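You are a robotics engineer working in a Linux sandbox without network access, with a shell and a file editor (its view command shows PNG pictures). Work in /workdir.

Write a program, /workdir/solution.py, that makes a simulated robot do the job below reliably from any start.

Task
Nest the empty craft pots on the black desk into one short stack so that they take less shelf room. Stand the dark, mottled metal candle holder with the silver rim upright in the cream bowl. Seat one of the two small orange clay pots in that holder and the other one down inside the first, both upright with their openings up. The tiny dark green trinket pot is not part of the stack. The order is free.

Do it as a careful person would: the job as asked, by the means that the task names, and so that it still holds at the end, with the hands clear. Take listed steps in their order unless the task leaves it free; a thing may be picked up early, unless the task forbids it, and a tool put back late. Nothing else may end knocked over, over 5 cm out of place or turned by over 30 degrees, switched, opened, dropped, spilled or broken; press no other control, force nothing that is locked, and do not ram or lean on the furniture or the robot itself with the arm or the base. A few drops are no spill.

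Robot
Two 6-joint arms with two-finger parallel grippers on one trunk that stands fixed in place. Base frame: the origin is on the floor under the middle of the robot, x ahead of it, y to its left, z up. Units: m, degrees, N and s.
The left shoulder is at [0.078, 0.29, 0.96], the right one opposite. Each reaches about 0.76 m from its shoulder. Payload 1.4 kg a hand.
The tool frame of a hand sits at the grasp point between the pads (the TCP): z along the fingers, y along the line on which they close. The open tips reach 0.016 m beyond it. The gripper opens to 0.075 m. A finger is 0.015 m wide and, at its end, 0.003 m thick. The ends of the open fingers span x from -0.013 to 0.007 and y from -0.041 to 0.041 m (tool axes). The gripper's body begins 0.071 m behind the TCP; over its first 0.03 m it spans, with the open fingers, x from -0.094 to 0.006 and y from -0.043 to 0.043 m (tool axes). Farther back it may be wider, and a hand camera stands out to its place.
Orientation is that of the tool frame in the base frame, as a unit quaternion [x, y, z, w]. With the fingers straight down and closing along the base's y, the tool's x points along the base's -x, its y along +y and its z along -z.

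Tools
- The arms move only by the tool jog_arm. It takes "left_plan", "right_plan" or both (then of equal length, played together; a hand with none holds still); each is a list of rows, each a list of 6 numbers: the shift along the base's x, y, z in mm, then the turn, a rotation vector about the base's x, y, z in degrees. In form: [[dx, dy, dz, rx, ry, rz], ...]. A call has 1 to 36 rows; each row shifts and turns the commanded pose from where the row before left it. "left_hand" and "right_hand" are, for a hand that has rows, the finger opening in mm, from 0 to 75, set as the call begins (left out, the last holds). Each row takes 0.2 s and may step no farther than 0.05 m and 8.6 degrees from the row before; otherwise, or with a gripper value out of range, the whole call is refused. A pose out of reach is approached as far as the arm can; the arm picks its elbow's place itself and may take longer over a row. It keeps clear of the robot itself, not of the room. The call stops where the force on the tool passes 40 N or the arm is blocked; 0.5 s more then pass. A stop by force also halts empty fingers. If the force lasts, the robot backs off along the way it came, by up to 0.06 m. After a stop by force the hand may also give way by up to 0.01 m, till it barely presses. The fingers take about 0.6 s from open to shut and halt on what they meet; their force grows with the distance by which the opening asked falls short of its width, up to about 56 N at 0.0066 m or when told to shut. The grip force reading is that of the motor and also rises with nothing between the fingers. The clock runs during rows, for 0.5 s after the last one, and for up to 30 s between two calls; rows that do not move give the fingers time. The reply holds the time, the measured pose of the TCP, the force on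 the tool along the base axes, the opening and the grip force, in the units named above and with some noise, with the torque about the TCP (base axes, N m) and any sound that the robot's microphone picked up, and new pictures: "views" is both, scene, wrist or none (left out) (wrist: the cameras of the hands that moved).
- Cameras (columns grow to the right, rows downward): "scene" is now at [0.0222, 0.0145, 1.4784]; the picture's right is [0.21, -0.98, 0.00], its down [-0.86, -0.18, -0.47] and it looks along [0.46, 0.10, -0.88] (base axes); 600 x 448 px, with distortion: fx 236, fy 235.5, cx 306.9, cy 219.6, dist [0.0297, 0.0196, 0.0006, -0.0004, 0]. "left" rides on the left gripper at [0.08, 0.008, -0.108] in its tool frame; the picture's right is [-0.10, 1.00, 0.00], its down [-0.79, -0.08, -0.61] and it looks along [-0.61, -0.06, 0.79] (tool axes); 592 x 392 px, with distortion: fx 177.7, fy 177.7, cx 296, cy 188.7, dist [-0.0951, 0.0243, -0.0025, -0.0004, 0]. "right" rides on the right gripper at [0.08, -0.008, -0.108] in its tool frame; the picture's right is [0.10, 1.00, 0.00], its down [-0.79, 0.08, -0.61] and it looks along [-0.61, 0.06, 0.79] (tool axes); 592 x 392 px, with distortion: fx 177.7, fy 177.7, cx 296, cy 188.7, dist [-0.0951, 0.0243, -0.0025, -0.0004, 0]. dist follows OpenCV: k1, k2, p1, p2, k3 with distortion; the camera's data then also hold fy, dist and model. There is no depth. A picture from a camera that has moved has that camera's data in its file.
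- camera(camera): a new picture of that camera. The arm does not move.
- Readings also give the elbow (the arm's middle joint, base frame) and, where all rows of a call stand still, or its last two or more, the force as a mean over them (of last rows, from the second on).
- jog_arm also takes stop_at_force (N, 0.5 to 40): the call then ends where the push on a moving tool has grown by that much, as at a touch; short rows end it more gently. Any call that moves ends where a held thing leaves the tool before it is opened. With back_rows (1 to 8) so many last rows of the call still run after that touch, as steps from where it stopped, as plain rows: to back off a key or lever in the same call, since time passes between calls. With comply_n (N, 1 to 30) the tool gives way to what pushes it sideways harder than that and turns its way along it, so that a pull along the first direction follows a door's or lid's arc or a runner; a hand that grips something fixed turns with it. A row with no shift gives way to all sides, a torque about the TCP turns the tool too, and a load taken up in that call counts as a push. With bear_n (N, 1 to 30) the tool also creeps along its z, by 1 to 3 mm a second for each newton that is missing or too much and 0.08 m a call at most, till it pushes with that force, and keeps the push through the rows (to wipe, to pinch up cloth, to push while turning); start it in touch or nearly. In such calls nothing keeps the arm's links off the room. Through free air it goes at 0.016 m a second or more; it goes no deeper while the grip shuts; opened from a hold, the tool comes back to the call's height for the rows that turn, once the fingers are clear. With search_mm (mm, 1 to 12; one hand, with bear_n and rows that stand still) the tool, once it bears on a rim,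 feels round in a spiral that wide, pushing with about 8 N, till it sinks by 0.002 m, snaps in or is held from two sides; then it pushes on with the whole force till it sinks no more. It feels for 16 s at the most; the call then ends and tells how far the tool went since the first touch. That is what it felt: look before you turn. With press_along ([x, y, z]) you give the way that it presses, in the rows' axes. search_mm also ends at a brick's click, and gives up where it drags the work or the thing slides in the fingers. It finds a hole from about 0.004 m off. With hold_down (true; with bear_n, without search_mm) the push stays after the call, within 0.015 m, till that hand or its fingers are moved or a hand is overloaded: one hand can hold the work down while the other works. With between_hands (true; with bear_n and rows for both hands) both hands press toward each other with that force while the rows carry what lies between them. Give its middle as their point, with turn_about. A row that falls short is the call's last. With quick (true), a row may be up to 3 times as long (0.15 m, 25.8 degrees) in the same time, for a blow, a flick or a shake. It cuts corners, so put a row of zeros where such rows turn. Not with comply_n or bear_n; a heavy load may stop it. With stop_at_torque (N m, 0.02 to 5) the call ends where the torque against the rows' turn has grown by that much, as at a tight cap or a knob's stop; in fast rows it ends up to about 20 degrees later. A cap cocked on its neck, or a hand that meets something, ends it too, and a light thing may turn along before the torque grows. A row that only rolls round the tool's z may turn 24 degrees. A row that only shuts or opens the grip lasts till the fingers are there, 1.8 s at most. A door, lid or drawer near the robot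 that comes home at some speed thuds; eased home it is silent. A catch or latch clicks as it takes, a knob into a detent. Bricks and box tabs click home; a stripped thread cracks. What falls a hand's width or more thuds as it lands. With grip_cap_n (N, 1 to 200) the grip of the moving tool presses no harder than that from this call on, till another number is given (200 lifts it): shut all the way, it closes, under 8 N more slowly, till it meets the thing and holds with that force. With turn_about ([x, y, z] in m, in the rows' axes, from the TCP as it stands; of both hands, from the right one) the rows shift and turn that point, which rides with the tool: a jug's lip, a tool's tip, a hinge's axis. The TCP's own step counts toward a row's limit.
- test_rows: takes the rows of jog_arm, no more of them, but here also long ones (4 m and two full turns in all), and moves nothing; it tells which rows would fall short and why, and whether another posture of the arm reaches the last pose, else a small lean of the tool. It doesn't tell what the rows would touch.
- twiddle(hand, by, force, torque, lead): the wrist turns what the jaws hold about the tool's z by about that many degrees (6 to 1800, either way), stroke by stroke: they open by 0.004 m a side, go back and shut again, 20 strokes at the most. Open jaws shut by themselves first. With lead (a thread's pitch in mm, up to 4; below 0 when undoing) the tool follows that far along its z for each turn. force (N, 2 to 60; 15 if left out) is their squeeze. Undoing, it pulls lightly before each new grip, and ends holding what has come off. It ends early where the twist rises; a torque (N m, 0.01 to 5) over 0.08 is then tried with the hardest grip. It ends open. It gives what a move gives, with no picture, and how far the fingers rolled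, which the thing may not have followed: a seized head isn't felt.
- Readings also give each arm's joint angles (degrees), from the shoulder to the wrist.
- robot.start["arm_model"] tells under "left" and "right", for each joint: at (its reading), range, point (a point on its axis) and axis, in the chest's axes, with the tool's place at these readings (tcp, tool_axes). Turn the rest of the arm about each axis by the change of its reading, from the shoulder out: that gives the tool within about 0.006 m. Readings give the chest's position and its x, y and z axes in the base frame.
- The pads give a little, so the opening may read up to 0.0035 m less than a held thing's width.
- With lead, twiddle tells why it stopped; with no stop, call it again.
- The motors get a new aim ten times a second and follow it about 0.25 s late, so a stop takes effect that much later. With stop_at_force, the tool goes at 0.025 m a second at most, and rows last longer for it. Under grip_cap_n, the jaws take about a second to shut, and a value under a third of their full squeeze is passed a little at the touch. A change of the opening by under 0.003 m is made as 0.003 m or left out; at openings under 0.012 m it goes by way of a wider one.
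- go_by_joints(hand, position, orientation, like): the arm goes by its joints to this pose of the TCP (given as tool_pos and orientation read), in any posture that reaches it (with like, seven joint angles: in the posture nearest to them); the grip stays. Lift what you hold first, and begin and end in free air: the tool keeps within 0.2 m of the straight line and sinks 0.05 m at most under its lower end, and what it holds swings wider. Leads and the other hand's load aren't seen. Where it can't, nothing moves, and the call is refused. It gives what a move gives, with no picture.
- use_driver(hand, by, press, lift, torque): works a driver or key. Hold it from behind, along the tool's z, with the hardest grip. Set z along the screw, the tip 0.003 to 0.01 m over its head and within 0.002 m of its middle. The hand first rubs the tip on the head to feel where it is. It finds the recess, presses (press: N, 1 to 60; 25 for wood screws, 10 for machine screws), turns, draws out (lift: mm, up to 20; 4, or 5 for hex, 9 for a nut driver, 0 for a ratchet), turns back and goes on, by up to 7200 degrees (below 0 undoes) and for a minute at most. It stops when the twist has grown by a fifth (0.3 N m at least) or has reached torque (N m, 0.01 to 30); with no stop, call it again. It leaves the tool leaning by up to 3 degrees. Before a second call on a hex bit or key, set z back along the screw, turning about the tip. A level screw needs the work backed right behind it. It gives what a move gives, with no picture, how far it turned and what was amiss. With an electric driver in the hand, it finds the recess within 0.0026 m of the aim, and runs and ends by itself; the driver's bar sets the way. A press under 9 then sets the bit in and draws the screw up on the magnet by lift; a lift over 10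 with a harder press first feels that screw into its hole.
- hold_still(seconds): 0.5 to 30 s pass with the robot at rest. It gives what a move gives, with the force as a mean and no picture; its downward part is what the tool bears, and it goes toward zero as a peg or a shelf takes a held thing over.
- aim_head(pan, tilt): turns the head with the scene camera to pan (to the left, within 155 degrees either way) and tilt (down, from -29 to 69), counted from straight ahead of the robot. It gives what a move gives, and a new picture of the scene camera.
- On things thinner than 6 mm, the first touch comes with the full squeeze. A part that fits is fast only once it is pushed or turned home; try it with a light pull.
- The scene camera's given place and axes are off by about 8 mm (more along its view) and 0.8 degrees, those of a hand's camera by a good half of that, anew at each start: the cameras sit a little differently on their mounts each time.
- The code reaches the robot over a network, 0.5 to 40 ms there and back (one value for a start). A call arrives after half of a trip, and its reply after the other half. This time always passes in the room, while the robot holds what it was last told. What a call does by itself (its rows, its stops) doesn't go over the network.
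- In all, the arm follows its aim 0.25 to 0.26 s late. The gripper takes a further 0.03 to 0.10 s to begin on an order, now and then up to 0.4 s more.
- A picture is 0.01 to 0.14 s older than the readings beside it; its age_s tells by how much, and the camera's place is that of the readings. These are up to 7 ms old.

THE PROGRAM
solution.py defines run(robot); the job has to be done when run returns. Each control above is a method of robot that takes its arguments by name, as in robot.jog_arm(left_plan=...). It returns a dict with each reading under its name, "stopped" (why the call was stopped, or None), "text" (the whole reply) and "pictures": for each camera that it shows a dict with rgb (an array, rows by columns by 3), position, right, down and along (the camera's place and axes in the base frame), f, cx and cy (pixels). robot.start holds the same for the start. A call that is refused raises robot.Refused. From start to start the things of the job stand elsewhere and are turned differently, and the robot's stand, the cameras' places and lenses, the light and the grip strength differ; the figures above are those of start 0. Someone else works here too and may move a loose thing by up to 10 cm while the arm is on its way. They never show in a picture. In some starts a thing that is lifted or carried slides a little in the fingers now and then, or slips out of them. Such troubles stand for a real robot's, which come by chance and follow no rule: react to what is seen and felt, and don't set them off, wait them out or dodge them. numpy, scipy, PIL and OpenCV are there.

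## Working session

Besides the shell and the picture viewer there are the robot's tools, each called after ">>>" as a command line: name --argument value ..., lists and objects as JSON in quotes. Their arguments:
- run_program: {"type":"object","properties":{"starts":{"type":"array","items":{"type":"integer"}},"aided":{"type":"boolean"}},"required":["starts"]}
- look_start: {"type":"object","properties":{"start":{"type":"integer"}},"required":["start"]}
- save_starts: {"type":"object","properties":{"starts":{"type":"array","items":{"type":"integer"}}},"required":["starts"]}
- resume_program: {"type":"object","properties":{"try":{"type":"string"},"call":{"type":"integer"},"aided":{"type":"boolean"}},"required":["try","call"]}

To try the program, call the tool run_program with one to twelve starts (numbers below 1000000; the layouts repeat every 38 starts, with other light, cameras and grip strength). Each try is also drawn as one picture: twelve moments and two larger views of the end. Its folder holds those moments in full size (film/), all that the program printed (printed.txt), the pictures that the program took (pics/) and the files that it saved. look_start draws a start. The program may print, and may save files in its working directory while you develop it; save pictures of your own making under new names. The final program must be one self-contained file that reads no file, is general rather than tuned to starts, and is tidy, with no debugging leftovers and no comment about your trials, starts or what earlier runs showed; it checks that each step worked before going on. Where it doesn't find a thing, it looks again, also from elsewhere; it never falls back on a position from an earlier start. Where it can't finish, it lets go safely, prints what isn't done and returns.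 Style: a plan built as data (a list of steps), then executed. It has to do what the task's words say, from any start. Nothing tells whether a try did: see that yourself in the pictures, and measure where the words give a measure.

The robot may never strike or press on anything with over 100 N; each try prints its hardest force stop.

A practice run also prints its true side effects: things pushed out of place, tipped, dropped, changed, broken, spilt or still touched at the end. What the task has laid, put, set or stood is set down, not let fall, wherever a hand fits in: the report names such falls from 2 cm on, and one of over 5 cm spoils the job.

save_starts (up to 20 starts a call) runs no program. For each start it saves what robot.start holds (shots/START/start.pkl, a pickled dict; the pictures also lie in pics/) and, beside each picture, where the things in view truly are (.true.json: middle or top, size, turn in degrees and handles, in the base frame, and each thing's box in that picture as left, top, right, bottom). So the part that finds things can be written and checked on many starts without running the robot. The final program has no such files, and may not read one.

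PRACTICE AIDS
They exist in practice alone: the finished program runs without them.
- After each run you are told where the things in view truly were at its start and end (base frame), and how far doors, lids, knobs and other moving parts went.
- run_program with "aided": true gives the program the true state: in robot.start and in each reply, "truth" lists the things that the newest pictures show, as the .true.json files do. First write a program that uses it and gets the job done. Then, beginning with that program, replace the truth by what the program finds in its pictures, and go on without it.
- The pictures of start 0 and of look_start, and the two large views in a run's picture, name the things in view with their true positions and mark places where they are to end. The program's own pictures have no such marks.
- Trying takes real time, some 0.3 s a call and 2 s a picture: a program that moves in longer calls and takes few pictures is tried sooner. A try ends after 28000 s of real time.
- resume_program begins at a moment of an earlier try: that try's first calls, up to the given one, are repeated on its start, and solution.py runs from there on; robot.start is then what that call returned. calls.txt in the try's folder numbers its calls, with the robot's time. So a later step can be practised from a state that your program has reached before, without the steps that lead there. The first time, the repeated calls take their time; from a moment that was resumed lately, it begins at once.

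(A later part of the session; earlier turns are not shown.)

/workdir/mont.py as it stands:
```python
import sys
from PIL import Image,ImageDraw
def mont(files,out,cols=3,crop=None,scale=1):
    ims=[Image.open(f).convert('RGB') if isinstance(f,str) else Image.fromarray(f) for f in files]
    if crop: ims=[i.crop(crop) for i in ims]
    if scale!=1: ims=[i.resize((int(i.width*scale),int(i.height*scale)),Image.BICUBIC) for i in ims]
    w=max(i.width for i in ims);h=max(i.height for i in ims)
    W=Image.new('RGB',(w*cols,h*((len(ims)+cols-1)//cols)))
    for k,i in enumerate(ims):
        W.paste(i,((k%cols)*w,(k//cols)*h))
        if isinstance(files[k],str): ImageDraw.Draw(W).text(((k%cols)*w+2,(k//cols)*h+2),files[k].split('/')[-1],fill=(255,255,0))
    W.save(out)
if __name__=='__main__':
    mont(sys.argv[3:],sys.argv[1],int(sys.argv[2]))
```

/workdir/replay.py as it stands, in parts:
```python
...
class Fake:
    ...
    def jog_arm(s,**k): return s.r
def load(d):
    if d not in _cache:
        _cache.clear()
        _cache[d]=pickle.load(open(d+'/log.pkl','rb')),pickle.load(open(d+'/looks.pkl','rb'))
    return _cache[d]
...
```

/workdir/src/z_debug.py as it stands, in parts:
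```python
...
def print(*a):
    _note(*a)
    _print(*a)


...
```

```bash
cd /workdir && cat src/c_plan.py src/z_debug.py src/y_mess.py; cat nt.sh build.sh calls.py lk.py
```

```text
# --------------------------------------------------------------------- plan

CAMERA_BOX = grid([0.072, 0.106], [-0.026, 0.026], [-0.137, -0.103])
PALM = grid([0.006, -0.094], [-0.043, 0, 0.043], [-0.071, -0.10])
STRAIGHT, TURNS, ALL_ROUND = (0,), (0, 15, -15, 30, -30, 50, -50, 75, -75), tuple(range(-180, 180, 10))
HOVER = 0.1
STEP_COST = 1.5


@lru_cache(None)
def hand_body(opening):
    """Points on the camera, the palm and along the fingers' edges (tool frame)."""
    fingers = [finger(sign, opening) for sign in (1, -1)]
    return np.vstack([CAMERA_BOX, PALM, *(np.linspace(f[:8], f[4:], 5).reshape(-1, 3) for f in fingers)])


@dataclass(frozen=True)
class Grip:
    """The hand's pose on an upright thing that has its foot at the origin, and the fingers' opening."""
    pos: np.ndarray
    rot: np.ndarray
    opening: float

    @classmethod
    def at(cls, point, depth, opening, tilt, roll=0.0):
        """The fingers lean forward by tilt and have this point between them, depth behind their tips."""
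        rot = attitude(0, tilt, roll)
        return cls(point - rot @ [-0.001, 0, TIP - depth], rot, opening)

    def pose(self, thing, yaw):
        """The hand's pose on a thing, turned about its axis by yaw (one or several)."""
        about = turn(swing(UP, thing.axis)) @ turn(np.multiply.outer(np.radians(yaw), UP))
        return thing.pos + about @ self.pos, about @ self.rot

    def leaned(self, degrees, shape):
        """The same grip with the thing tipped toward the robot on the edge of its foot."""
        tip = turn([0, -np.radians(degrees), 0])
        return replace(self, pos=tip @ self.pos + UP * shape.foot * np.sin(np.radians(degrees)), rot=tip @ self.rot)

    def gap(self, pos, rot, obstacles):
        """The room left between the hand in this pose and the desk or the obstacles."""
        points = hand_body(self.opening) @ rot.T + pos
        return min([points[:, 2].min() - DESK + 0.008] + [o.distance(points) for o in obstacles])


@dataclass(frozen=True)
class Way:
    """A way to move a thing: how the fingers get round it and how they then hold it.
    Where these differ, the thing tips as the fingers shut, and the hand sinks with it."""
    cost: float
    take: Grip
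    hold: Grip
    turns: tuple
    sink: float = 0.0
    lean: float = 0.0

    @property
    def pinches(self):
        """Whether one finger goes inside, so that the wall lies between the two."""
        return self.hold.opening < 0.04


@lru_cache(None)
def ways(shape, base, laden, toppled):
    """The ways to move a thing into a base of that shape (None: onto the desk)."""
    found = []
    for tilt in range(-145, 146, 10) if toppled else range(12, 63, 5):
        if shape is POT and base is HOLDER:
            grips, easy = [Grip.at((0, side * 0.023, 0.042), 0.008, 0.02, tilt) for side in (1, -1) if tilt < 40], 28
        elif shape is POT:
            heights = (0.041, 0.022) if abs(tilt) > 120 else (0.041,)
            grips, easy = [Grip.at((0, 0, height), 0.012, 0.075, tilt) for height in heights], 150 if toppled else 50
        else:
            shallower = 0.004 * np.sin(np.radians(tilt))
            grips, easy = [Grip.at((shallower, side * 0.039, 0.052 + abs(shallower)), 0.011, 0.014 if laden else 0.022, tilt)
                           for side in (1, -1) if shape is HOLDER and abs(tilt) < 63], 55
        found += [Way((tilt / easy) ** 4, grip, grip, ALL_ROUND if toppled else TURNS) for grip in grips]
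    if shape is not POT and not (base or laden or toppled):
        wall, height, opening, lean = (0, 0.047, 0.06, 0) if shape is HOLDER else (22, 0.038, 0.04, 8)
        for tilt, roll in grid(range(32, 63, 5), (90, -90)):
            slope = np.radians(tilt - wall)
            clear = TIP * np.sin(slope) - opening / 2 * np.cos(slope) + 0.01
            take = Grip.at((0.002 - shape.radius - max(clear, 0), 0, height), TIP, opening, tilt, roll)
            hold = Grip.at((0.003 - shape.radius, 0, shape.height), 0.018, 0.02, wall, roll)
            sink = height - hold.leaned(tilt - wall, shape).pos[2]
            found.append(Way(1.5 + (tilt / 55) ** 4, take, hold, STRAIGHT, sink, lean))
    return sorted(found, key=lambda way: way.cost)


def stance(hand, grip, thing, obstacles, rise, turns):
    """The cost and the turn with which a hand best has this grip on a thing; tight places cost more."""
    yaws = hand.bearing(thing.pos) + np.array(turns)
    pos, rot = grip.pose(thing, yaws)
    room = np.minimum(hand.room(pos, rot), hand.room(pos + UP * rise, rot) + 0.003)
    costs = np.abs(turns) / (100 if thing.tilt < TOPPLED else 1000) + (np.maximum(0.03 - room, 0) / 0.015) ** 2
    best = np.inf, None
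    for index in np.argsort(costs):
        if room[index] > 0.004 and costs[index] < best[0]:
            gap = grip.gap(pos[index], rot[index], obstacles)
            cost = costs[index] + (max(0.022 - gap, 0) / 0.012) ** 2
            if gap > 0.003 and cost < best[0]:
                best = cost, yaws[index]
    return best


@dataclass
class Step:
    """Take a thing and seat it in base, or put it at a spot on the desk with this axis."""
    thing: Thing
    base: Thing = None
    spot: np.ndarray = None
    axis: np.ndarray = field(default_factory=UP.copy)
    hand: Hand = None
    way: Way = None

    def goal(self, base):
        return replace(self.thing, pos=base.seat, axis=UP) if base else self.thing.rested(self.spot, self.axis)


def obstacles(things, *besides):
    roots = [t.root for t in besides if t]
    return [t for t in things if t.root not in roots]


def clearance(spot_, thing, things):
    """The room between a thing at this spot and all else."""
    return min(apart(spot_, o.middle) - o.shape.radius for o in obstacles(things, thing)) - thing.shape.radius


def equip(step, hands, world):
    """Choose a step's hand and way.  world maps each thing to its state at that time, and is moved on."""
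    things, thing, base = list(world.values()), world[step.thing], world.get(step.base)
    goal = step.goal(base)
    riders = [t for t in things if t.rides(thing)]
    lowest = np.inf
    if not base and thing.shape is not BOWL and clearance(step.spot, thing, things) < 0.035:
        return lowest
    for way in ways(thing.shape, base and base.shape, bool(riders), max(thing.tilt, goal.tilt) > TOPPLED):
        for hand in hands:
            total = STEP_COST + way.cost
            if riders:
                outward = way.take.pose(thing, hand.bearing(thing.pos))[0] - thing.top
                total += 0.2 + 20 * unit(outward) @ (riders[-1].top - thing.top)
            if total < lowest:
                total += stance(hand, way.take, thing, obstacles(things, thing), HOVER, way.turns)[0]
            if total < lowest:
                grip = way.hold.leaned(way.lean, thing.shape)
                total += stance(hand, grip, goal, obstacles(things, thing, base), 0.06, way.turns)[0]
            if total < lowest:
                lowest, step.hand, step.way = total, hand, way
    thing.move(goal, things)
    thing.on = base
    return lowest


def rehearse(steps, hands, things, limit=np.inf):
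    """The cost of a list of steps, played through on a copy of the things."""
    world = {t: replace(t) for t in things}
    for copy in world.values():
        copy.on = world.get(copy.on)
    total = 0.0
    for done, step in enumerate(steps, 1):
        total += equip(step, hands, world)
        if total + STEP_COST * (len(steps) - done) >= limit:
            return np.inf
    return total


# ---- development hooks (not part of the final program)
import pickle as _pickle
import time as _time
np.set_printoptions(precision=1, suppress=True, linewidth=200)
_run, _look, _looks, _log, _lines = run, Hand.look, [], [], []
_NAMES = {POT: "small clay pot", HOLDER: "votive holder", BOWL: "sorting bowl"}
_print = print


def _note(*a):
    _lines.append(" ".join(map(str, a)))


def print(*a):
    _note(*a)
    _print(*a)


class _Robot:
    def __init__(self, robot):
        self._r, self.start, self.Refused, self.n = robot, robot.start, robot.Refused, 0

    def __getattr__(self, name):
        def call(**k):
            reply = getattr(self._r, name)(**k)
            self.n += 1
            extra = [l for l in reply["text"].split("\n") if not l.startswith(("t:", "left_", "right_", "chest", "head", "left joints", "right joints", "truth", "stops so far"))]
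            if reply.get("stopped"):
                print(f"  !! call {self.n} t={reply.get('t')}", extra)
            elif extra:
                _note(f"  !! call {self.n} t={reply.get('t')}", extra)
            _log.append((name, k, reply))
            return reply
        return call


def _pack(things):
    return [(t.name, t.pos.copy(), t.axis.copy(), things.index(t.on) if t.on else None) for t in things]


def _debug_look(self, things, target=None, span=24):
    state = dict(side=self.side, shift=self.shift, twist=self.twist, mount=self.mount, doubt=self.doubt, seen_from=self.seen_from,
                 load=things.index(self.load) if self.load else None, held=self.held and (self.held.pos, self.held.axis),
                 planned=self.planned and (self.planned.pos, self.planned.rot, self.planned.opening), things=_pack(things), target=things.index(target) if target else None, span=span, call=len(_log))
    seen = _look(self, things, target, span)
    view = self.view
    im = cv2.resize((255 * (view.rgb / 255) ** 0.75).astype(np.uint8), None, fx=2, fy=2, interpolation=cv2.INTER_CUBIC)
    line = f"L{len(_looks):02d} c{self.robot.n} {self.side[0]} z={self.pos[2]:.3f} o={self.opening * 1000:.1f} miss={np.round((self.goal[0] - self.reading()[0]) * 1000).astype(int)} sh={np.round(self.shift * 1000).astype(int)} tw={np.degrees(rotvec(self.twist))}"
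    for t in things:
        held = self.load and t.root is self.load
        points = view.outline(t, without(things, t)).points
        for u in view.pixels(t.points(points)) if len(points) else ():
            cv2.circle(im, tuple(int(round(c * 2 + 0.5)) for c in u), 1, (0, 255, 255) if held else (0, 255, 0) if t in seen else (255, 0, 0), -1)
        if held and t is self.load or target is not None and t.root is target.root:
            line += f" | {t.name}{'*' if held else ''} q{seen.get(t, 0):.2f} {np.round((t.pos - [0, 0, DESK]) * 1000).astype(int)} {angle(t.axis, UP):.0f}d"
            T = [x for x in self.reply.get("truth", []) if x["name"] == _NAMES.get(t.shape)]
            if T:
                x = min(T, key=lambda x: np.linalg.norm((x["centre"] - t.middle) * [1, 1, 2]))
                line += f" e{np.round((t.middle - x['centre']) * 1000).astype(int)} {x['tilt']}d"
    _note(line + f" n{len(seen)}")
    cv2.putText(im, f"L{len(_looks):02d}", (360, 20), 0, 0.6, (255, 255, 0), 2)
    cv2.imwrite(f"look{len(_looks):02d}.jpg", im[:560, :, ::-1])
    _looks.append(state)
    return seen


Hand.look = _debug_look
_plan, _take, _calibrate = Job.plan, Job.take, Hand.calibrate


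def _debug_plan(self):
    t = _time.process_time()
    _note("map", [(x.name[:7], *np.round(x.pos[:2] * 1000).astype(int).tolist(), round(x.tilt), x.on and x.on.name) for x in self.things])
    steps = _plan(self)
    print(f"plan {_time.process_time() - t:.0f}s:", "; ".join(f"{s.thing.name}>{s.base.name if s.base else np.round(s.spot[:2] * 100).astype(int)}{'' if s.axis[2] > 0.9 else 'lying'} {s.hand.side[0]}{angle(s.way.take.rot[:, 2], -UP):.0f}{'N' if s.way.sink else ''}" for s in steps))
    return steps


def _debug_take(self, step):
    _note("==", step.thing.name, step.base and step.base.name, step.hand.side, np.round(step.way.take.pos * 1000))
    return _take(self, step)


def _debug_calibrate(self):
    score = _calibrate(self)
    _note(f"calibrate {self.side} {score:.2f}", self.mount * 1000)
    return score


_tumble, _tumbles = tumble, []


def tumble(views, thing, others):
    t = _time.process_time()
    fit = _tumble(views, thing, others)
    T = [x for x in _log[-1][2].get("truth", []) if x["name"] == _NAMES.get(thing.shape)]
    x = min(T, key=lambda x: np.linalg.norm(x["centre"] - thing.middle)) if T else None
    print(f"tumble{len(_tumbles)} {_time.process_time() - t:.0f}s {thing.name} q{fit.quality:.2f} tilt {fit.thing.tilt:.0f} yaw {np.degrees(np.arctan2(*fit.thing.axis[1::-1])):.0f}", np.round(fit.thing.middle * 1000), "truth", x and (x["centre"], x["tilt"]))
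    _tumbles.append(([dict(rgb=v.rgb.astype(np.uint8), pos=v.pos, rot=v.rot, lens=v.lens, dist=v.dist, free=v.free.astype(np.uint8)) for v in views], _pack([replace(t, on=None) for t in [thing] + others]), x))
    return fit


Job.plan, Job.take, Hand.calibrate = _debug_plan, _debug_take, _debug_calibrate


def run(robot):
    try:
        r = _Robot(robot)
        _run(r)
        x = r.aim_head(pan=0, tilt=52)
        print("end tilts", [(t["name"][-6:], t["tilt"]) for t in x.get("truth", []) if "trinket" not in t["name"]])
    finally:
        open("notes.txt", "w").write("\n".join(_lines) + "\n")
        _pickle.dump((robot.start, _log), open("log.pkl", "wb"))
        _pickle.dump(_looks, open("looks.pkl", "wb"))
        _pickle.dump(_tumbles, open("tumbles.pkl", "wb"))


# ---- practice harness: drops a thing at random to make toppled states
MESSES, MESS_HOLDER = 2, False
_plan0, _messed = Job.plan, []


def _mess_plan(self):
    toppled = any(t.tilt > TOPPLED for t in self.things)
    if len(_messed) >= MESSES or toppled:
        return _plan0(self)
    rng = np.random.default_rng(int(self.robot.start["pictures"]["scene"]["rgb"].sum()) + len(_messed))
    _messed.append(1)
    thing = self.holder if MESS_HOLDER else self.pots[rng.integers(2)]
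    spots = [s for s in self.spots if clearance(s, thing, self.things) > 0.05]
    for _ in range(200):
        step = Step(thing, spot=spots[rng.integers(len(spots))])
        if rehearse([step], self.hands, self.things) < 8:
            break
    else:
        return _plan0(self)
    hand = step.hand
    self.take(step)
    hand.withdraw(UP, 0.08, 0.012)
    for _ in range(2000):
        goal = thing.rested(step.spot, leaning(rng.uniform(0, 360), rng.uniform(50, 100)), DESK + rng.uniform(0.03, 0.06))
        pos, rot = hand.grip.pose(goal, rng.uniform(0, 360))
        if hand.room(pos, rot)[0] > 0.02 and hand.room(pos + UP * 0.05, rot)[0] > 0.015 and hand.grip.gap(pos, rot, obstacles(self.things, thing)) > 0.02:
            break
    hand.go(pos + UP * 0.05, rot)
    hand.go(pos, rot)
    hand.carry(self.things)
    hand.set_fingers(0.075 if thing.shape is POT else 0.06)
    if thing.shape is HOLDER:
        hand.withdraw(goal.axis, 0.04)
    hand.load = None
    hand.withdraw(UP, 0.07)
    raise Setback("practice drop")


Job.plan = _mess_plan
#!/bin/sh
# nt.sh RUN PATTERN BEFORE AFTER
d=$(ls -d runs/*$1 | tail -1)
grep -B$3 -A$4 -E "$2" $d/notes.txt | sed -e 's/ sh=.*tw=\[[^]]*\]//' -e 's/| [a-z]* pot q0.00[^|]*|/|/' -e 's/approached as far as the arm can: //' -e 's/  */ /g'| cut -c1-250
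#!/bin/sh
cd /workdir
F="src/a_vision.py src/b_hand.py src/c_plan.py src/d_job.py"
if [ "$1" = clean ]; then cat $F > solution.py
elif [ "$1" = mess ]; then cat $F src/z_debug.py src/y_mess.py > solution.py
else cat $F src/z_debug.py > solution.py; fi
python3 -m py_compile solution.py
import pickle,sys,glob,numpy as np
from scipy.spatial.transform import Rotation as R
np.set_printoptions(precision=1,suppress=True,linewidth=220)
d=sys.argv[1];d=sorted(glob.glob(f'runs/{d}'))[-1] if '_' in d else sorted(glob.glob(f'runs/*_start{d}'))[-1]
start,log=pickle.load(open(d+'/log.pkl','rb'))
for i in range(int(sys.argv[2])-1,int(sys.argv[3])):
    n,k,r=log[i]
    side='left' if 'left_plan' in k else 'right'
    rows=np.array(k.get(side+'_plan',[[0]*6]))
    z=R.from_quat(r[side+'_orientation']).as_matrix()[:,2]
    ex=[l[:110] for l in r['text'].split('\n') if 'reach' in l or 'stopped' in l or 'sound' in l]
    print(i+1,r['t'],side[0],len(rows),rows.sum(0),k.get(side+'_hand',''),'->',np.array(r[side+'_tool_pos'])*1000,'tilt %.1f'%np.degrees(np.arccos(-z[2])),'o',r[side+'_opening'],'F',np.array(r[side+'_ft_force']),'q',np.array(r[side+'_joint angles'])[[1,3,4,5]],[e[e.find('row'):] for e in ex])
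import sys,glob
from mont import mont
fs=[]
for a in sys.argv[1:]:
    d,ls=a.split(':');d=sorted(glob.glob(f'runs/{d}'))[-1] if '_' in d else sorted(glob.glob(f'runs/*_start{d}'))[-1]
    for l in ls.split(','):
        r=list(map(int,l.split('-')))
        fs+=[f'{d}/look{i:02d}.jpg' for i in range(r[0],r[-1]+1)]
mont(fs,'v/a.png',4,(280,20,900,520),0.62)
```

```bash
cd /workdir && for s in 12 17 18 29 3; do echo "=== $s"; cat runs/012_start$s/printed.txt | cut -c1-220; done; ls runs/012_start12; cat t16.py
```

```text
=== 12
plan 19s: pot>[46 -6] l42; holder>[38  8] r62N; pot>holder r12; pot>pot r47; holder>bowl l57
Setback: the fingers did not shut on the holder
tumble0 6s pot q1.06 tilt 0 yaw 0 [456. -65. 764.] truth ([0.452, -0.073, 0.763], 0)
tumble1 5s pot q1.03 tilt 0 yaw 0 [ 679. -107.  764.] truth ([0.66, -0.126, 0.763], 0)
Setback: no arm can get at everything
tumble2 4s pot q1.05 tilt 0 yaw 0 [456. -71. 764.] truth ([0.452, -0.073, 0.763], 0)
tumble3 6s pot q1.06 tilt 0 yaw 0 [ 711. -102.  764.] truth ([0.66, -0.126, 0.763], 0)
Setback: no arm can get at everything
tumble4 5s pot q1.05 tilt 0 yaw 0 [461. -73. 764.] truth ([0.452, -0.073, 0.763], 0)
tumble5 5s pot q1.06 tilt 0 yaw 0 [ 690. -108.  764.] truth ([0.66, -0.126, 0.763], 0)
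Setback: no arm can get at everything
tumble6 5s holder q1.06 tilt 0 yaw 0 [ 910. -135.  771.] truth ([0.881, -0.164, 0.771], 0)
  !! call 123 t=331.1 ['stopped in row 14 (right hand): the arm was blocked; the commanded pose is now the measured one']
Setback: stopped in row 14 (right hand): the arm was blocked; the commanded pose is now the measured one
tumble7 6s pot q1.05 tilt 0 yaw 0 [486. -77. 764.] truth ([0.452, -0.073, 0.763], 0)
tumble8 6s pot q1.09 tilt 0 yaw 0 [ 716. -101.  764.] truth ([0.66, -0.126, 0.763], 0)
Setback: no arm can get at everything
tumble9 6s pot q1.06 tilt 0 yaw 0 [462. -76. 764.] truth ([0.452, -0.073, 0.763], 0)
tumble10 5s pot q1.06 tilt 0 yaw 0 [ 692. -108.  764.] truth ([0.66, -0.126, 0.763], 0)
Setback: no arm can get at everything
tumble11 5s holder q1.08 tilt 0 yaw 0 [ 907. -145.  771.] truth ([0.881, -0.164, 0.771], 0)
tumble12 5s pot q1.07 tilt 0 yaw 0 [463. -61. 764.] truth ([0.452, -0.073, 0.763], 0)
tumble13 6s pot q1.03 tilt 0 yaw 0 [ 676. -108.  764.] truth ([0.66, -0.126, 0.763], 0)
Setback: no arm can get at everything
Not done: a holder is not seated upright in the bowl; a pot is not seated upright in the holder; a pot is not seated upright in the holder
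end tilts [('holder', 0), ('g bowl', 0), ('ay pot', 0), ('ay pot', 0)]
=== 17
tumble0 7s holder q0.76 tilt 0 yaw 0 [ 582. -185.  780.] truth ([0.589, -0.184, 0.771], 0)
tumble1 6s pot q1.07 tilt 0 yaw 0 [493. 302. 764.] truth ([0.498, 0.304, 0.763], 0)
tumble2 7s pot q1.08 tilt 0 yaw 0 [357.  70. 764.] truth ([0.358, 0.07, 0.763], 0)
plan 4s: pot>[ 38 -24] l42; pot>holder r22; pot>pot r27
Done: both pots are nested in the holder, and the holder stands in the bowl.
end tilts [('holder', 0), ('g bowl', 0), ('ay pot', 2), ('ay pot', 0)]
=== 18
plan 16s: holder>[38  2] r52N; pot>holder r27; pot>pot r37; holder>bowl l47
Setback: the pot is not seen in its place
Setback: not all things of the stack are to be seen
Setback: not all things of the stack are to be seen
Setback: not all things of the stack are to be seen
tumble0 5s pot q1.07 tilt 0 yaw 0 [631. -73. 764.] truth ([0.605, -0.068, 0.763], 0)
plan 3s: pot>pot r37; holder>bowl l42
Done: both pots are nested in the holder, and the holder stands in the bowl.
end tilts [('holder', 3), ('g bowl', 0), ('ay pot', 3), ('ay pot', 3)]
=== 29
plan 11s: holder>[38  0] r37; pot>holder l12; pot>pot r27; holder>bowl l57
Setback: the pot is not seen in its place
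tumble0 6s pot q1.10 tilt 0 yaw 0 [540. -44. 764.] truth ([0.543, -0.041, 0.763], 0)
plan 2s: pot>pot r27; holder>bowl l57
Done: both pots are nested in the holder, and the holder stands in the bowl.
end tilts [('holder', 4), ('g bowl', 0), ('ay pot', 6), ('ay pot', 4)]
=== 3
plan 15s: holder>[44  0] r57N; pot>holder r27; pot>pot l32; holder>bowl l52
  !! call 138 t=213.2 ['left hand out of reach, approached as far as the arm can: row 1 (row 1: the arm is stretched; short by 0.011 m and 1.0 degrees)', 'stopped in row 2 (left hand): the arm was blocked; the commanded 
Setback: stopped in row 2 (left hand): the arm was blocked; the commanded pose is now the measured one
tumble0 6s pot q1.09 tilt 0 yaw 0 [686. 155. 764.] truth ([0.707, 0.141, 0.763], 0)
plan 3s: pot>pot l57; holder>bowl r57
Done: both pots are nested in the holder, and the holder stands in the bowl.
end tilts [('holder', 3), ('g bowl', 0), ('ay pot', 3), ('ay pot', 3)]
calls.txt
film
film.png
log.pkl
look00.jpg
look01.jpg
look02.jpg
look03.jpg
look04.jpg
look05.jpg
look06.jpg
look07.jpg
look08.jpg
look09.jpg
look10.jpg
look11.jpg
look12.jpg
look13.jpg
look14.jpg
look15.jpg
look16.jpg
look17.jpg
look18.jpg
look19.jpg
look20.jpg
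look21.jpg
look22.jpg
look23.jpg
look24.jpg
look25.jpg
look26.jpg
look27.jpg
look28.jpg
look29.jpg
look30.jpg
look31.jpg
look32.jpg
look33.jpg
look34.jpg
look35.jpg
look36.jpg
look37.jpg
look38.jpg
look39.jpg
look40.jpg
look41.jpg
look42.jpg
look43.jpg
look44.jpg
look45.jpg
look46.jpg
look47.jpg
look48.jpg
look49.jpg
look50.jpg
look51.jpg
look52.jpg
looks.pkl
notes.txt
pics
printed.txt
solution.py
tumbles.pkl
import pickle,sys,glob,numpy as np
exec(''.join(open(f'src/{f}.py').read() for f in ('a_vision',)))
np.set_printoptions(precision=3,suppress=True,linewidth=220)
for a in sys.argv[1:]:
    d=sorted(glob.glob(f'runs/{a}'))[-1] if '_' in a else sorted(glob.glob(f'runs/*_start{a}'))[-1]
    start,log=pickle.load(open(d+'/log.pkl','rb'))
    ims=[]
    for i,(n,k,r) in enumerate(log):
        if n=='aim_head' and i>20:
            v=View(r['pictures']['scene'])
            T={t['name']:np.array(t['centre']) for t in r['truth']}
            print(i+1,k)
            for nm,sh in (('sorting bowl',BOWL),('votive holder',HOLDER)):
                print('   ',nm,T.get(nm),[(np.round(t.pos[:2]*1000).astype(int).tolist(),round(float(s),2)) for t,s in scan(v,sh)[:4]])
            c=v.pixels(T['votive holder']).astype(int)
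            ims.append(cv2.resize(v.rgb[max(c[1]-45,0):c[1]+45,c[0]-45:c[0]+45].astype(np.uint8),(360,360),interpolation=cv2.INTER_CUBIC))
    cv2.imwrite('v/a.png',np.hstack(ims)[...,::-1])
```

```bash
cd /workdir && sed -e 's/  */ /g' runs/012_start12/notes.txt | head -32 | cut -c1-230
```

```text
calibrate left 0.97 [ 2.5 0.2 -1.5]
calibrate right 0.95 [-3. 0. -0.5]
map [('bowl', 720, 90, 0, None), ('holder', 820, -140, 0, None), ('pot', 615, 5, 0, None), ('pot', 675, -110, 0, None), ('trinket', 620, 220, 0, None)]
plan 19s: pot>[46 -6] l42; holder>[38 8] r62N; pot>holder r12; pot>pot r47; holder>bowl l57
== pot None left [-3. 0. 43.]
L00 c15 l z=0.882 o=75.0 miss=[ 2 -2 -6] sh=[10 27 -8] tw=[-0.7 2.5 -0.5] | pot q1.00 [610 5 0] 0d e[12 16 0] 0d n4
L01 c18 l z=0.832 o=75.0 miss=[-1 -1 0] sh=[11 27 -9] tw=[-0.9 2.7 -0.4] | pot q0.93 [609 5 0] 0d e[11 16 0] 0d n4
L02 c22 l z=0.783 o=75.0 miss=[0 1 0] sh=[11 27 -9] tw=[-1. 3.1 -0.2] | pot q0.83 [610 4 0] 0d e[12 15 0] 0d n2
L03 c29 l z=0.855 o=45.1 miss=[2 0 4] sh=[10 27 -9] tw=[-0.8 2.9 -0.4] | pot* q0.94 [608 2 77] 3d e[11 17 2] 3d n3
L04 c31 l z=0.858 o=45.1 miss=[-1 -1 -2] sh=[ 11 26 -12] tw=[-0.9 1.9 -0.2] | pot* q1.00 [461 -61 81] 1d e[ 9 13 -3] 0d n3
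L05 c35 l z=0.810 o=45.1 miss=[ 1 -1 1] sh=[ 14 25 -13] tw=[-1.3 2. 0. ] | pot* q1.00 [462 -60 32] 1d e[11 11 -5] 1d n3
L06 c43 l z=0.773 o=45.1 miss=[-3 3 4] sh=[ 14 25 -13] tw=[-1.3 2. 0. ] | pot* q0.84 [463 -63 -4] 1d e[11 10 -3] 1d n1
L07 c47 l z=0.849 o=55.2 miss=[ 0 -1 2] sh=[11 27 -9] tw=[-0.8 2.5 -0.2] | pot q0.95 [461 -60 0] 0d e[ 9 13 0] 0d n3
== holder None right [-50. 1. 47.]
L08 c51 r z=0.910 o=60.0 miss=[ 2 2 -3] sh=[ 1 6 20] tw=[-5. 0.3 -0.6] | holder q0.96 [ 821 -150 0] 0d e[18 9 0] 0d n1
L09 c57 r z=0.834 o=60.0 miss=[0 1 2] sh=[ 1 8 19] tw=[-4.6 0.1 -1. ] | holder q0.90 [ 821 -153 0] 0d e[18 6 0] 0d n1
L10 c65 r z=0.787 o=60.0 miss=[-1 0 0] sh=[ 1 7 18] tw=[-5. 0.1 -0.9] | holder q0.92 [ 822 -152 0] 0d e[19 7 0] 0d n1
Setback: the fingers did not shut on the holder
 !! call 77 t=151.3 ['right hand out of reach, approached as far as the arm can: row 22 (row 22: the arm is stretched; short by 0.033 m and 2.0 degrees)']
L11 c78 r z=0.922 o=20.3 miss=[-3 -1 -6] sh=[ 8 9 24] tw=[-2.6 -7.3 -0.5] | holder q0.98 [ 889 -143 0] 0d e[ 8 21 0] 0d n1
L12 c79 r z=0.920 o=20.3 miss=[-2 0 -3] sh=[ 1 7 25] tw=[-2.3 -5.4 -1.1] | holder q0.72 [ 912 -136 0] 0d e[31 28 0] 0d n1
L13 c81 r z=0.869 o=20.3 miss=[ 1 3 11] sh=[ 1 7 25] tw=[-2.3 -5.4 -1.1] n0
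L14 c83 r z=0.860 o=20.3 miss=[-1 -1 6] sh=[-1 10 12] tw=[ 1. -4.9 -2.7] n2
tumble0 6s pot q1.06 tilt 0 yaw 0 [456. -65. 764.] truth ([0.452, -0.073, 0.763], 0)
L15 c85 r z=0.886 o=20.3 miss=[-1 -2 -4] sh=[12 23 13] tw=[-2.8 -4. -0.5] n2
L16 c87 r z=0.884 o=20.3 miss=[-3 -1 -4] sh=[12 22 12] tw=[ 1.6 -3.8 -2.5] n2
tumble1 5s pot q1.03 tilt 0 yaw 0 [ 679. -107. 764.] truth ([0.66, -0.126, 0.763], 0)
map [('bowl', 718, 90, 0, None), ('holder', 910, -138, 0, None), ('pot', 456, -65, 0, None), ('pot', 679, -107, 0, None), ('trinket', 620, 220, 0, None)]
Setback: no arm can get at everything
 !! call 90 t=209.2 ['right hand out of reach, approached as far as the arm can: row 22 (row 22: the arm is stretched; short by 0.017 m and 1.0 degrees)']
L17 c91 r z=0.844 o=20.3 miss=[ 7 0 24] sh=[ 4 3 -1] tw=[ 4.8 -5.7 0. ] | holder q0.66 [916 -99 0] 0d e[35 65 0] 0d n1
L18 c92 r z=0.859 o=20.3 miss=[-1 0 4] sh=[-4 -3 -7] tw=[ 4.7 -5.4 -0.1] | holder q0.77 [947 -77 0] 0d e[66 87 0] 0d n1
```

View /workdir/runs/012_start12/film.png

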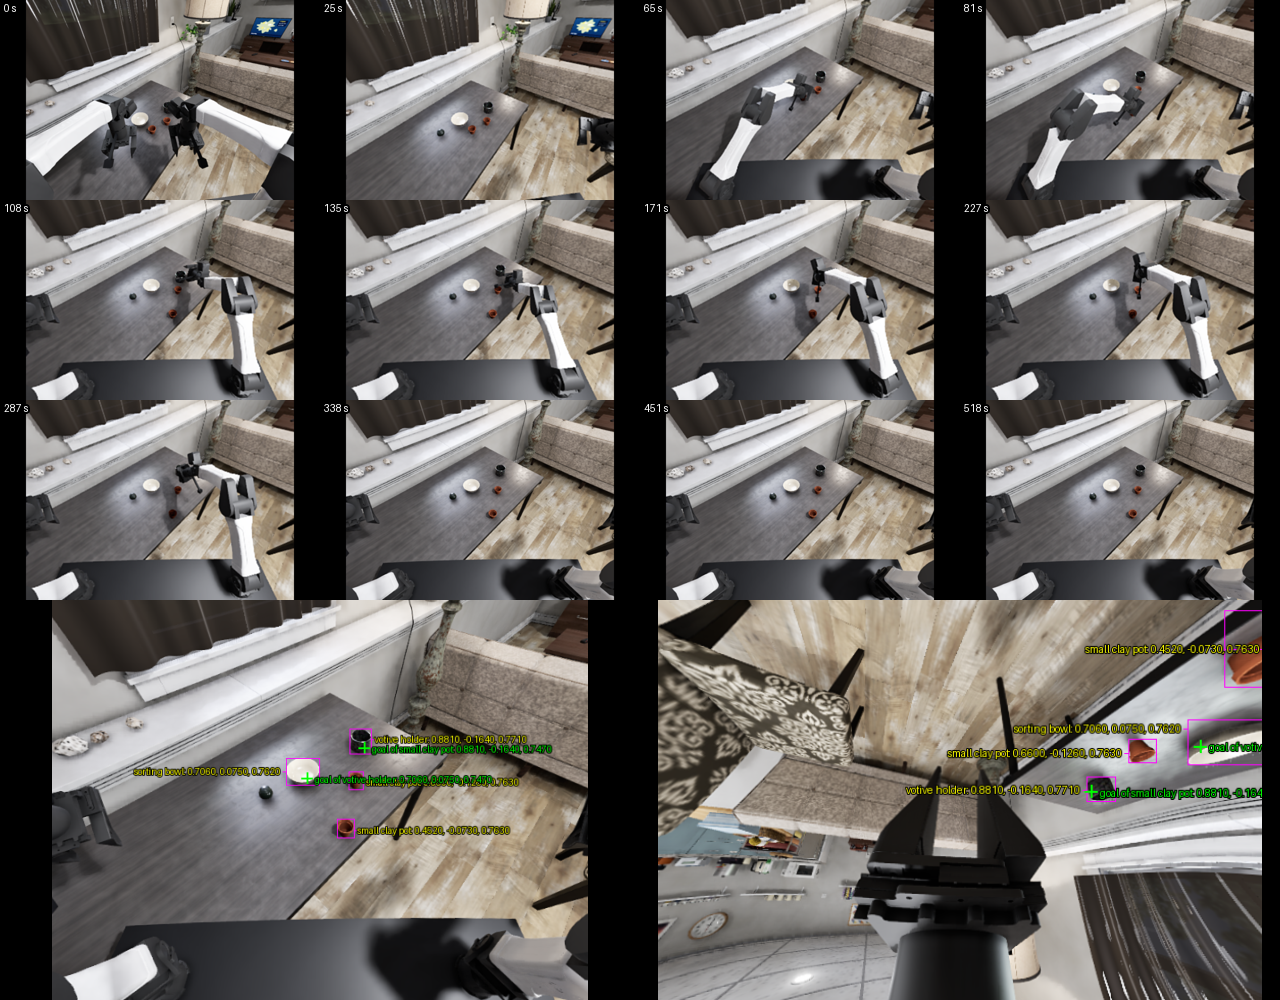

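```bash
cd /workdir && python3 calls.py 12 62 76; python3 - <<'E'
import pickle
s,log=pickle.load(open('runs/012_start12/log.pkl','rb'))
for i in range(48,80):
    r=log[i][2]
    T=[t for t in r.get('truth',[]) if 'holder' in t['name']]
    if T: print(i+1,r['t'],T[0]['centre'],T[0].get('tilt'))
E
python3 lk.py 12:8-11; ls runs/012_start12/film
```

```text
62 121.4 r 4 [  0.   0. -25.   0.   0.   0.]  -> [ 767.9 -170.   763. ] tilt 56.6 o 0.06 F [-6.   0.2  2.2] q [86.1 36.9  0.7 85.4] []
63 122.3 r 2 [ 2.8  0.4  4.9 -0.1 -0.8 -0.1]  -> [ 770.2 -169.3  765.6] tilt 56.9 o 0.06 F [-5.  -0.4  1.2] q [86.5 35.9  0.7 85.4] []
64 123.2 r 2 [ 0.7 -0.2  2.5 -0.1 -0.5 -0.2]  -> [ 771.6 -169.1  768.6] tilt 57.9 o 0.06 F [-3.8  0.1  1.1] q [86.3 36.2 -0.2 85.4] []
65 123.9 r 1 [0. 0. 0. 0. 0. 0.]  -> [ 771.7 -169.1  768.6] tilt 57.9 o 0.06 F [-3.1 -0.1  1.2] q [86.3 36.2 -0.2 85.4] []
66 124.9 r 2 [ 1.3  1.7  0.5 -0.1  0.4  0. ]  -> [ 773.2 -168.2  770.2] tilt 57.9 o 0.06 F [-1.2  0.3  1. ] q [86.9 34.6  0.7 85.6] []
67 126.4 r 4 [0. 0. 0. 0. 0. 0.] 24.0 -> [ 776.7 -167.7  776.1] tilt 59.1 o 0.0242 F [1.4 0.4 0.5] q [87.1 33.8  0.  85.6] []
68 127.8 r 4 [  0.    0.  -16.2   0.    0.    0. ] 12.0 -> [ 776.1 -167.5  760.2] tilt 58.2 o 0.0122 F [5.5 0.8 0.4] q [90.7 29.4  1.9 85.6] []
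69 129.9 r 7 [0. 0. 0. 0. 0. 0.] 0.0 -> [ 774.5 -167.5  757. ] tilt 57.9 o 0.0 F [ 0.8 -0.2  0.5] q [90.6 30.1  1.5 85.6] []
70 131.8 r 4 [0. 0. 0. 0. 0. 0.] 60.0 -> [ 776.3 -168.   758.2] tilt 58.5 o 0.0605 F [-1.2  0.   1.5] q [90.8 29.8  1.  85.7] []
71 133.9 r 8 [ 0.   0.  35.5  0.   0.   0. ]  -> [ 767.5 -168.9  769.6] tilt 56.3 o 0.0605 F [-3.5 -0.4 -1.2] q [84.7 38.   1.1 85.7] []
72 134.8 r 2 [ 3.   0.7 11.6  0.  -0.5 -0. ]  -> [ 771.2 -169.2  778.6] tilt 56.5 o 0.0605 F [ 4.6  0.1 -4.8] q [85.  35.3  3.4 85.7] []
73 135.7 r 2 [ 1.   1.2  8.6 -0.  -0.5  0.1]  -> [ 773.6 -167.9  794.9] tilt 57.6 o 0.0605 F [ 0.1  0.3 -0.5] q [83.  36.7  2.8 85.8] []
74 138.3 r 10 [ 0.   0.  78.7  0.   0.  -0. ]  -> [ 775.1 -167.3  870.2] tilt 57.4 o 0.0605 F [ 4.4  0.  -2. ] q [76.  33.2 13.6 85.8] []
75 144.0 r 26 [-503.  -309.5  135.   -55.8   41.4   26.8]  -> [ 277.5 -476.1 1021.2] tilt 25.6 o 0.0605 F [ 2.6 -1.9  1. ] q [-11.8 106.8  59.5  87.6] []
76 145.0 r 1 [0 0 0 0 0 0]  -> [ 277.5 -476.1 1021.2] tilt 25.6 o 0.0605 F [ 2.1 -0.2  0.5] q [-11.8 106.8  59.5  87.6] []
49 102.3 [0.803, -0.159, 0.771] 0
50 108.2 [0.803, -0.159, 0.771] 0
51 108.9 [0.803, -0.159, 0.771] 0
52 111.5 [0.803, -0.159, 0.771] 0
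53 112.4 [0.803, -0.159, 0.771] 0
54 113.3 [0.803, -0.159, 0.771] 0
55 114.2 [0.803, -0.159, 0.771] 0
56 115.2 [0.803, -0.159, 0.771] 0
57 115.9 [0.803, -0.159, 0.771] 0
58 117.3 [0.803, -0.159, 0.771] 0
59 118.2 [0.803, -0.159, 0.771] 0
60 119.1 [0.803, -0.159, 0.771] 0
61 120.0 [0.803, -0.159, 0.771] 0
62 121.4 [0.803, -0.159, 0.771] 0
63 122.3 [0.803, -0.159, 0.771] 0
64 123.2 [0.803, -0.159, 0.771] 0
65 123.9 [0.803, -0.159, 0.771] 0
66 124.9 [0.803, -0.159, 0.771] 0
67 126.4 [0.812, -0.165, 0.778] 11
68 127.8 [0.881, -0.164, 0.771] 0
69 129.9 [0.881, -0.164, 0.771] 0
70 131.8 [0.881, -0.164, 0.771] 0
71 133.9 [0.881, -0.164, 0.771] 0
72 134.8 [0.881, -0.164, 0.771] 0
73 135.7 [0.881, -0.164, 0.771] 0
74 138.3 [0.881, -0.164, 0.771] 0
75 144.0 [0.881, -0.164, 0.771] 0
76 145.0 [0.881, -0.164, 0.771] 0
77 151.3 [0.881, -0.164, 0.771] 0
78 152.0 [0.881, -0.164, 0.771] 0
79 153.0 [0.881, -0.164, 0.771] 0
80 156.6 [0.881, -0.164, 0.771] 0
00_0s.png
01_25s.png
02_65s.png
03_81s.png
04_108s.png
05_135s.png
06_171s.png
07_227s.png
08_287s.png
09_338s.png
10_451s.png
11_518s.png
```

View /workdir/v/a.png

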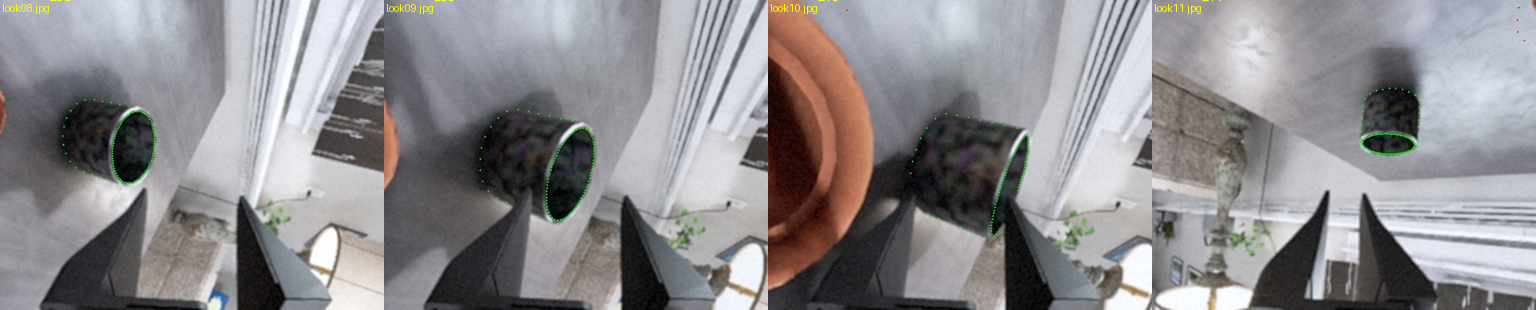

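```bash
cd /workdir && cat src/x_probe.py; sed -n 64,70p runs/012_start12/calls.txt | cut -c1-250
cat > solution.py <<'E'
import numpy as np, cv2
def run(robot):
    def show(r, tag):
        T=[t for t in r.get('truth',[]) if 'holder' in t['name']]
        print(tag, r['right_tool_pos'], r['right_opening'], r['right_finger_force'], r['right_ft_force'], T and (T[0]['centre'], T[0].get('tilt')))
    Z=[[0]*6]
    show(robot.start,'start')
    for o in (45,36,30,24):
        show(robot.jog_arm(right_plan=Z*2,right_hand=o,views='wrist'),o)
    for o in (20,16,12):
        show(robot.jog_arm(right_plan=[[0,0,-2.7,0,0,0]]*2,right_hand=o,views='wrist'),o)
    show(robot.jog_arm(right_plan=Z*7,right_hand=0,views='wrist'),0)
E
```

```text
def run(robot):
    job = Job(robot)
    job.survey()
    hand = job.hands[1]
    job.prepare(hand)
    h = job.holder
    for tilt, offs in ((12, (0, 11, 22, 33)), (27, (0, 22)), (42, (0, 22))):
        for off in offs:
            def pose(depth):
                rot = attitude(hand.bearing(h.pos) + off, tilt)
                return h.at(0.062 - depth) - rot @ [-0.001, 0, 0.016 - 0.008] + 0.008 * np.cos(np.radians(tilt)) * UP, rot
            hand.reach(*pose(-0.03), 0.003, opening=0.03)
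            hand.look(job.things, h, 28)
            out = []
            for depth in (0.006, 0.011, 0.016, 0.021, 0.026, 0.031):
                hand.reach(*pose(depth), 0.0015, 0.01, 4)
                z = hand.pos[2] + hand.rot[2, 2] * 0.016
                hand.set_fingers(0.075)
                out.append(f"{(0.802 - z) * 1000:.0f}:{hand.opening * 1000:.1f}")
                hand.set_fingers(0.03)
            T = [x for x in hand.reply["truth"] if "holder" in x["name"]]
            print(tilt, off, "rel yaw", T and round((T[0]["yaw"] - hand.bearing(h.pos) - off) % 45), out)
    hand.rise(0.08)
64 123.2 s jog_arm
65 123.9 s jog_arm
66 124.9 s jog_arm
67 126.4 s jog_arm
68 127.8 s jog_arm
69 129.9 s jog_arm
70 131.8 s jog_arm
```

>>> resume_program --try "012_start12" --call 66 --aided true

```text
start 12: the program ran to its end; ended at 135 s after 8 calls; force stops 0; side effects: none; picture: runs/013_start12/film.png
truly, at the start (base frame, m): votive holder middle [0.803, -0.159, 0.771], turned -71.0 degrees; sorting bowl middle [0.706, 0.075, 0.762], turned 103.0 degrees; small clay pot middle [0.66, -0.126, 0.763], turned 97.0 degrees; small clay pot middle [0.598, -0.011, 0.763], turned -139.0 degrees; trinket pot lid middle [0.613, 0.207, 0.781], turned -45.0 degrees; trinket pot middle [0.613, 0.207, 0.757], turned -45.0 degrees
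truly, at the end (base frame, m): votive holder middle [0.82, -0.151, 0.771], turned -64.0 degrees; sorting bowl middle [0.706, 0.075, 0.762], turned 103.0 degrees; small clay pot middle [0.66, -0.126, 0.763], turned 97.0 degrees; small clay pot middle [0.452, -0.073, 0.763], turned -164.0 degrees; trinket pot lid middle [0.613, 0.207, 0.781], turned -45.0 degrees; trinket pot middle [0.613, 0.207, 0.757], turned -45.0 degrees
start [0.7732, -0.1681, 0.7702] 0.06 0.0 [-0.8, -0.2, 0.3] ([0.803, -0.159, 0.771], 0)
45 [0.773, -0.1682, 0.7687] 0.045 0.1 [-0.8, -0.7, 1.0] ([0.803, -0.159, 0.771], 0)
36 [0.7746, -0.168, 0.7714] 0.036 0.0 [0.2, -0.4, 0.6] ([0.804, -0.16, 0.771], 0)
30 [0.7761, -0.1679, 0.775] 0.0301 0.2 [0.0, -0.7, 0.6] ([0.809, -0.165, 0.771], 0)
24 [0.7777, -0.1675, 0.7775] 0.0242 0.5 [-2.0, -0.6, 1.5] ([0.809, -0.155, 0.773], 3)
20 [0.7799, -0.167, 0.7793] 0.0203 0.4 [-3.1, 0.0, 3.2] ([0.813, -0.158, 0.772], 2)
16 [0.7817, -0.1663, 0.7795] 0.0163 0.8 [-10.9, -1.0, 4.9] ([0.813, -0.152, 0.771], 0)
12 [0.7839, -0.1665, 0.783] 0.0126 1.5 [-7.6, -1.0, 4.6] ([0.815, -0.153, 0.771], 0)
0 [0.7745, -0.167, 0.7559] 0.0 41.0 [1.1, -0.1, -0.5] ([0.82, -0.151, 0.771], 0)
```

```bash
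cd /workdir && cat > solution.py <<'E'
import numpy as np, cv2
def run(robot):
    def show(r, tag):
        T=[t for t in r.get('truth',[]) if 'holder' in t['name']]
        print(tag, r['right_tool_pos'], r['right_opening'], r['right_finger_force'], r['right_ft_force'], T and (T[0]['centre'], T[0].get('tilt')))
    Z=[[0]*6]
    show(robot.start,'start')
    show(robot.jog_arm(right_plan=Z*2,right_hand=34),34)
    for dz in (-1,-2,-3,-4):
        show(robot.jog_arm(right_plan=[[-4.9,-0.85,dz/2,0,0,0]]*2),'haul')
    show(robot.jog_arm(right_plan=Z*2,right_hand=20,views='wrist'),20)
    show(robot.jog_arm(right_plan=[[-2,-0.35,-2,0,0,0]]*3,right_hand=12),12)
    show(robot.jog_arm(right_plan=Z*7,right_hand=0,views='wrist'),0)
    show(robot.jog_arm(right_plan=[[0,0,10,0,0,0]]*6,views='wrist'),0)
E
```

```text
(no output)
```

>>> resume_program --try "012_start12" --call 66 --aided true

```text
start 12: the program ran to its end; ended at 140 s after 9 calls; force stops 0; side effects: votive tipped; votive is still touched; picture: runs/014_start12/film.png
truly, at the start (base frame, m): votive holder middle [0.803, -0.159, 0.771], turned -71.0 degrees; sorting bowl middle [0.706, 0.075, 0.762], turned 103.0 degrees; small clay pot middle [0.66, -0.126, 0.763], turned 97.0 degrees; small clay pot middle [0.598, -0.011, 0.763], turned -139.0 degrees; trinket pot lid middle [0.613, 0.207, 0.781], turned -45.0 degrees; trinket pot middle [0.613, 0.207, 0.757], turned -45.0 degrees
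truly, at the end (base frame, m): votive holder middle [0.757, -0.168, 0.824], turned -73.0 degrees; sorting bowl middle [0.706, 0.075, 0.762], turned 103.0 degrees; small clay pot middle [0.66, -0.126, 0.763], turned 97.0 degrees; small clay pot middle [0.452, -0.073, 0.763], turned -164.0 degrees; trinket pot lid middle [0.613, 0.207, 0.781], turned -45.0 degrees; trinket pot middle [0.613, 0.207, 0.757], turned -45.0 degrees
start [0.7732, -0.1681, 0.7702] 0.06 0.0 [-0.8, -0.2, 0.3] ([0.803, -0.159, 0.771], 0)
34 [0.7748, -0.1681, 0.7721] 0.0341 0.8 [0.7, -0.5, 0.6] ([0.806, -0.162, 0.771], 0)
haul [0.774, -0.1679, 0.7937] 0.0342 1.4 [6.6, 0.3, -0.5] ([0.8, -0.163, 0.776], 8)
haul [0.757, -0.1708, 0.773] 0.0342 0.7 [-0.7, 0.0, -0.5] ([0.797, -0.164, 0.779], 12)
haul [0.7493, -0.1721, 0.7706] 0.0341 0.7 [7.3, 0.8, -2.1] ([0.794, -0.164, 0.782], 18)
haul [0.7402, -0.1725, 0.7658] 0.0341 0.5 [11.1, 1.3, -5.0] ([0.785, -0.167, 0.787], 30)
20 [0.7376, -0.1738, 0.7613] 0.0202 0.3 [4.3, 0.3, -2.5] ([0.778, -0.166, 0.79], 46)
12 [0.7267, -0.1747, 0.7464] 0.0122 0.2 [6.1, 0.3, 0.8] ([0.755, -0.164, 0.787], 73)
0 [0.7289, -0.175, 0.7513] 0.007 24.4 [2.8, 0.6, -0.8] ([0.763, -0.168, 0.789], 65)
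0 [0.7216, -0.1758, 0.7905] 0.0069 24.7 [2.6, 0.5, -3.6] ([0.757, -0.168, 0.824], 61)
```

```bash
cd /workdir && sed -i 's/ and i>20//' t16.py && python3 t16.py 17 && python3 - <<'E'
import pickle,cv2,numpy as np
s,log=pickle.load(open('runs/012_start17/log.pkl','rb'))
ims=[r['pictures']['scene']['rgb'] for n,k,r in log if n=='aim_head']
cv2.imwrite('v/b.png',cv2.resize(np.asarray(ims[0]),None,fx=2,fy=2,interpolation=cv2.INTER_CUBIC)[...,::-1])
E
cat t17.py getheads.py | head -60
```

```text
13 {'pan': 0, 'tilt': 52}
    sorting bowl [ 0.544 -0.005  0.762] [([560, -10], 0.61), ([655, -105], 0.61), ([660, -280], 0.59), ([885, -420], 0.54)]
    votive holder [ 0.589 -0.184  0.771] [([605, -185], 1.0), ([520, -165], 0.75), ([455, 15], 0.65), ([475, 290], 0.65)]
132 {'pan': 0, 'tilt': 52}
    sorting bowl [ 0.544 -0.005  0.762] [([660, -280], 0.62), ([670, -125], 0.61), ([560, -10], 0.6), ([890, -265], 0.55)]
    votive holder [ 0.594 -0.188  0.771] [([605, -190], 0.97), ([455, 15], 0.65), ([610, 280], 0.56), ([770, -490], 0.55)]
import pickle,sys,glob,numpy as np
exec(''.join(open(f'src/{f}.py').read() for f in ('a_vision',)))
H=pickle.load(open('heads.pkl','rb'))
def mk(ins,out):
    def contrast(self, outline, pixels):
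        inner=np.max([self.sample(self.cues[outline.cue], pixels + k * outline.normals) for k in ins],0)
        outer=self.sample(self.cues[outline.cue], pixels + out * outline.normals)
        return (np.tanh((inner - outer) / 0.15) * self.sample(self.free, pixels)).mean(-1)
    return contrast
for (f,i),(pic,truth) in H.items():
    T={t['name']:np.array(t['centre']) for t in truth}
    if 'sorting bowl' not in T: continue
    occ=apart(T['sorting bowl'],T['votive holder'])<0.04
    if not occ and i%3: continue
    v=View(pic);line=f"{f[5:-8]:12s} {int(occ)}"
    for ins,out in (((-1.4,),1.4),((-0.5,),1.4),((-1.4,-0.4),1.4),((-0.6,),1.8)):
        View.contrast=mk(ins,out)
        s=scan(v,BOWL)
        tr=[x for t,x in s if apart(t.pos,T['sorting bowl'])<0.04]
        fa=[x for t,x in s if apart(t.pos,T['sorting bowl'])>=0.04]
        fn=[x for t,x in s if 0.2>apart(t.pos,T['sorting bowl'])>=0.04]
        line+=f" | {max(tr+[0]):.2f} {max(fa):.2f} {max(fn):.2f}"
    print(line,flush=True)
import pickle,glob,os
out=pickle.load(open('heads.pkl','rb')) if os.path.exists('heads.pkl') else {}
for f in sorted(glob.glob('runs/*/log.pkl')):
    if any(k[0]==f for k in out): continue
    x=pickle.load(open(f,'rb'))
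    if len(x)!=2: continue
    start,log=x
    hs=[(i,r) for i,(n,k,r) in enumerate(log) if n=='aim_head' and 'truth' in r and k['tilt']==52]
    for i,r in (hs[:1]+hs[1:][-1:]): out[(f,i)]=(r['pictures']['scene'],r['truth'])
pickle.dump(out,open('heads.pkl','wb'));print(len(out))
```

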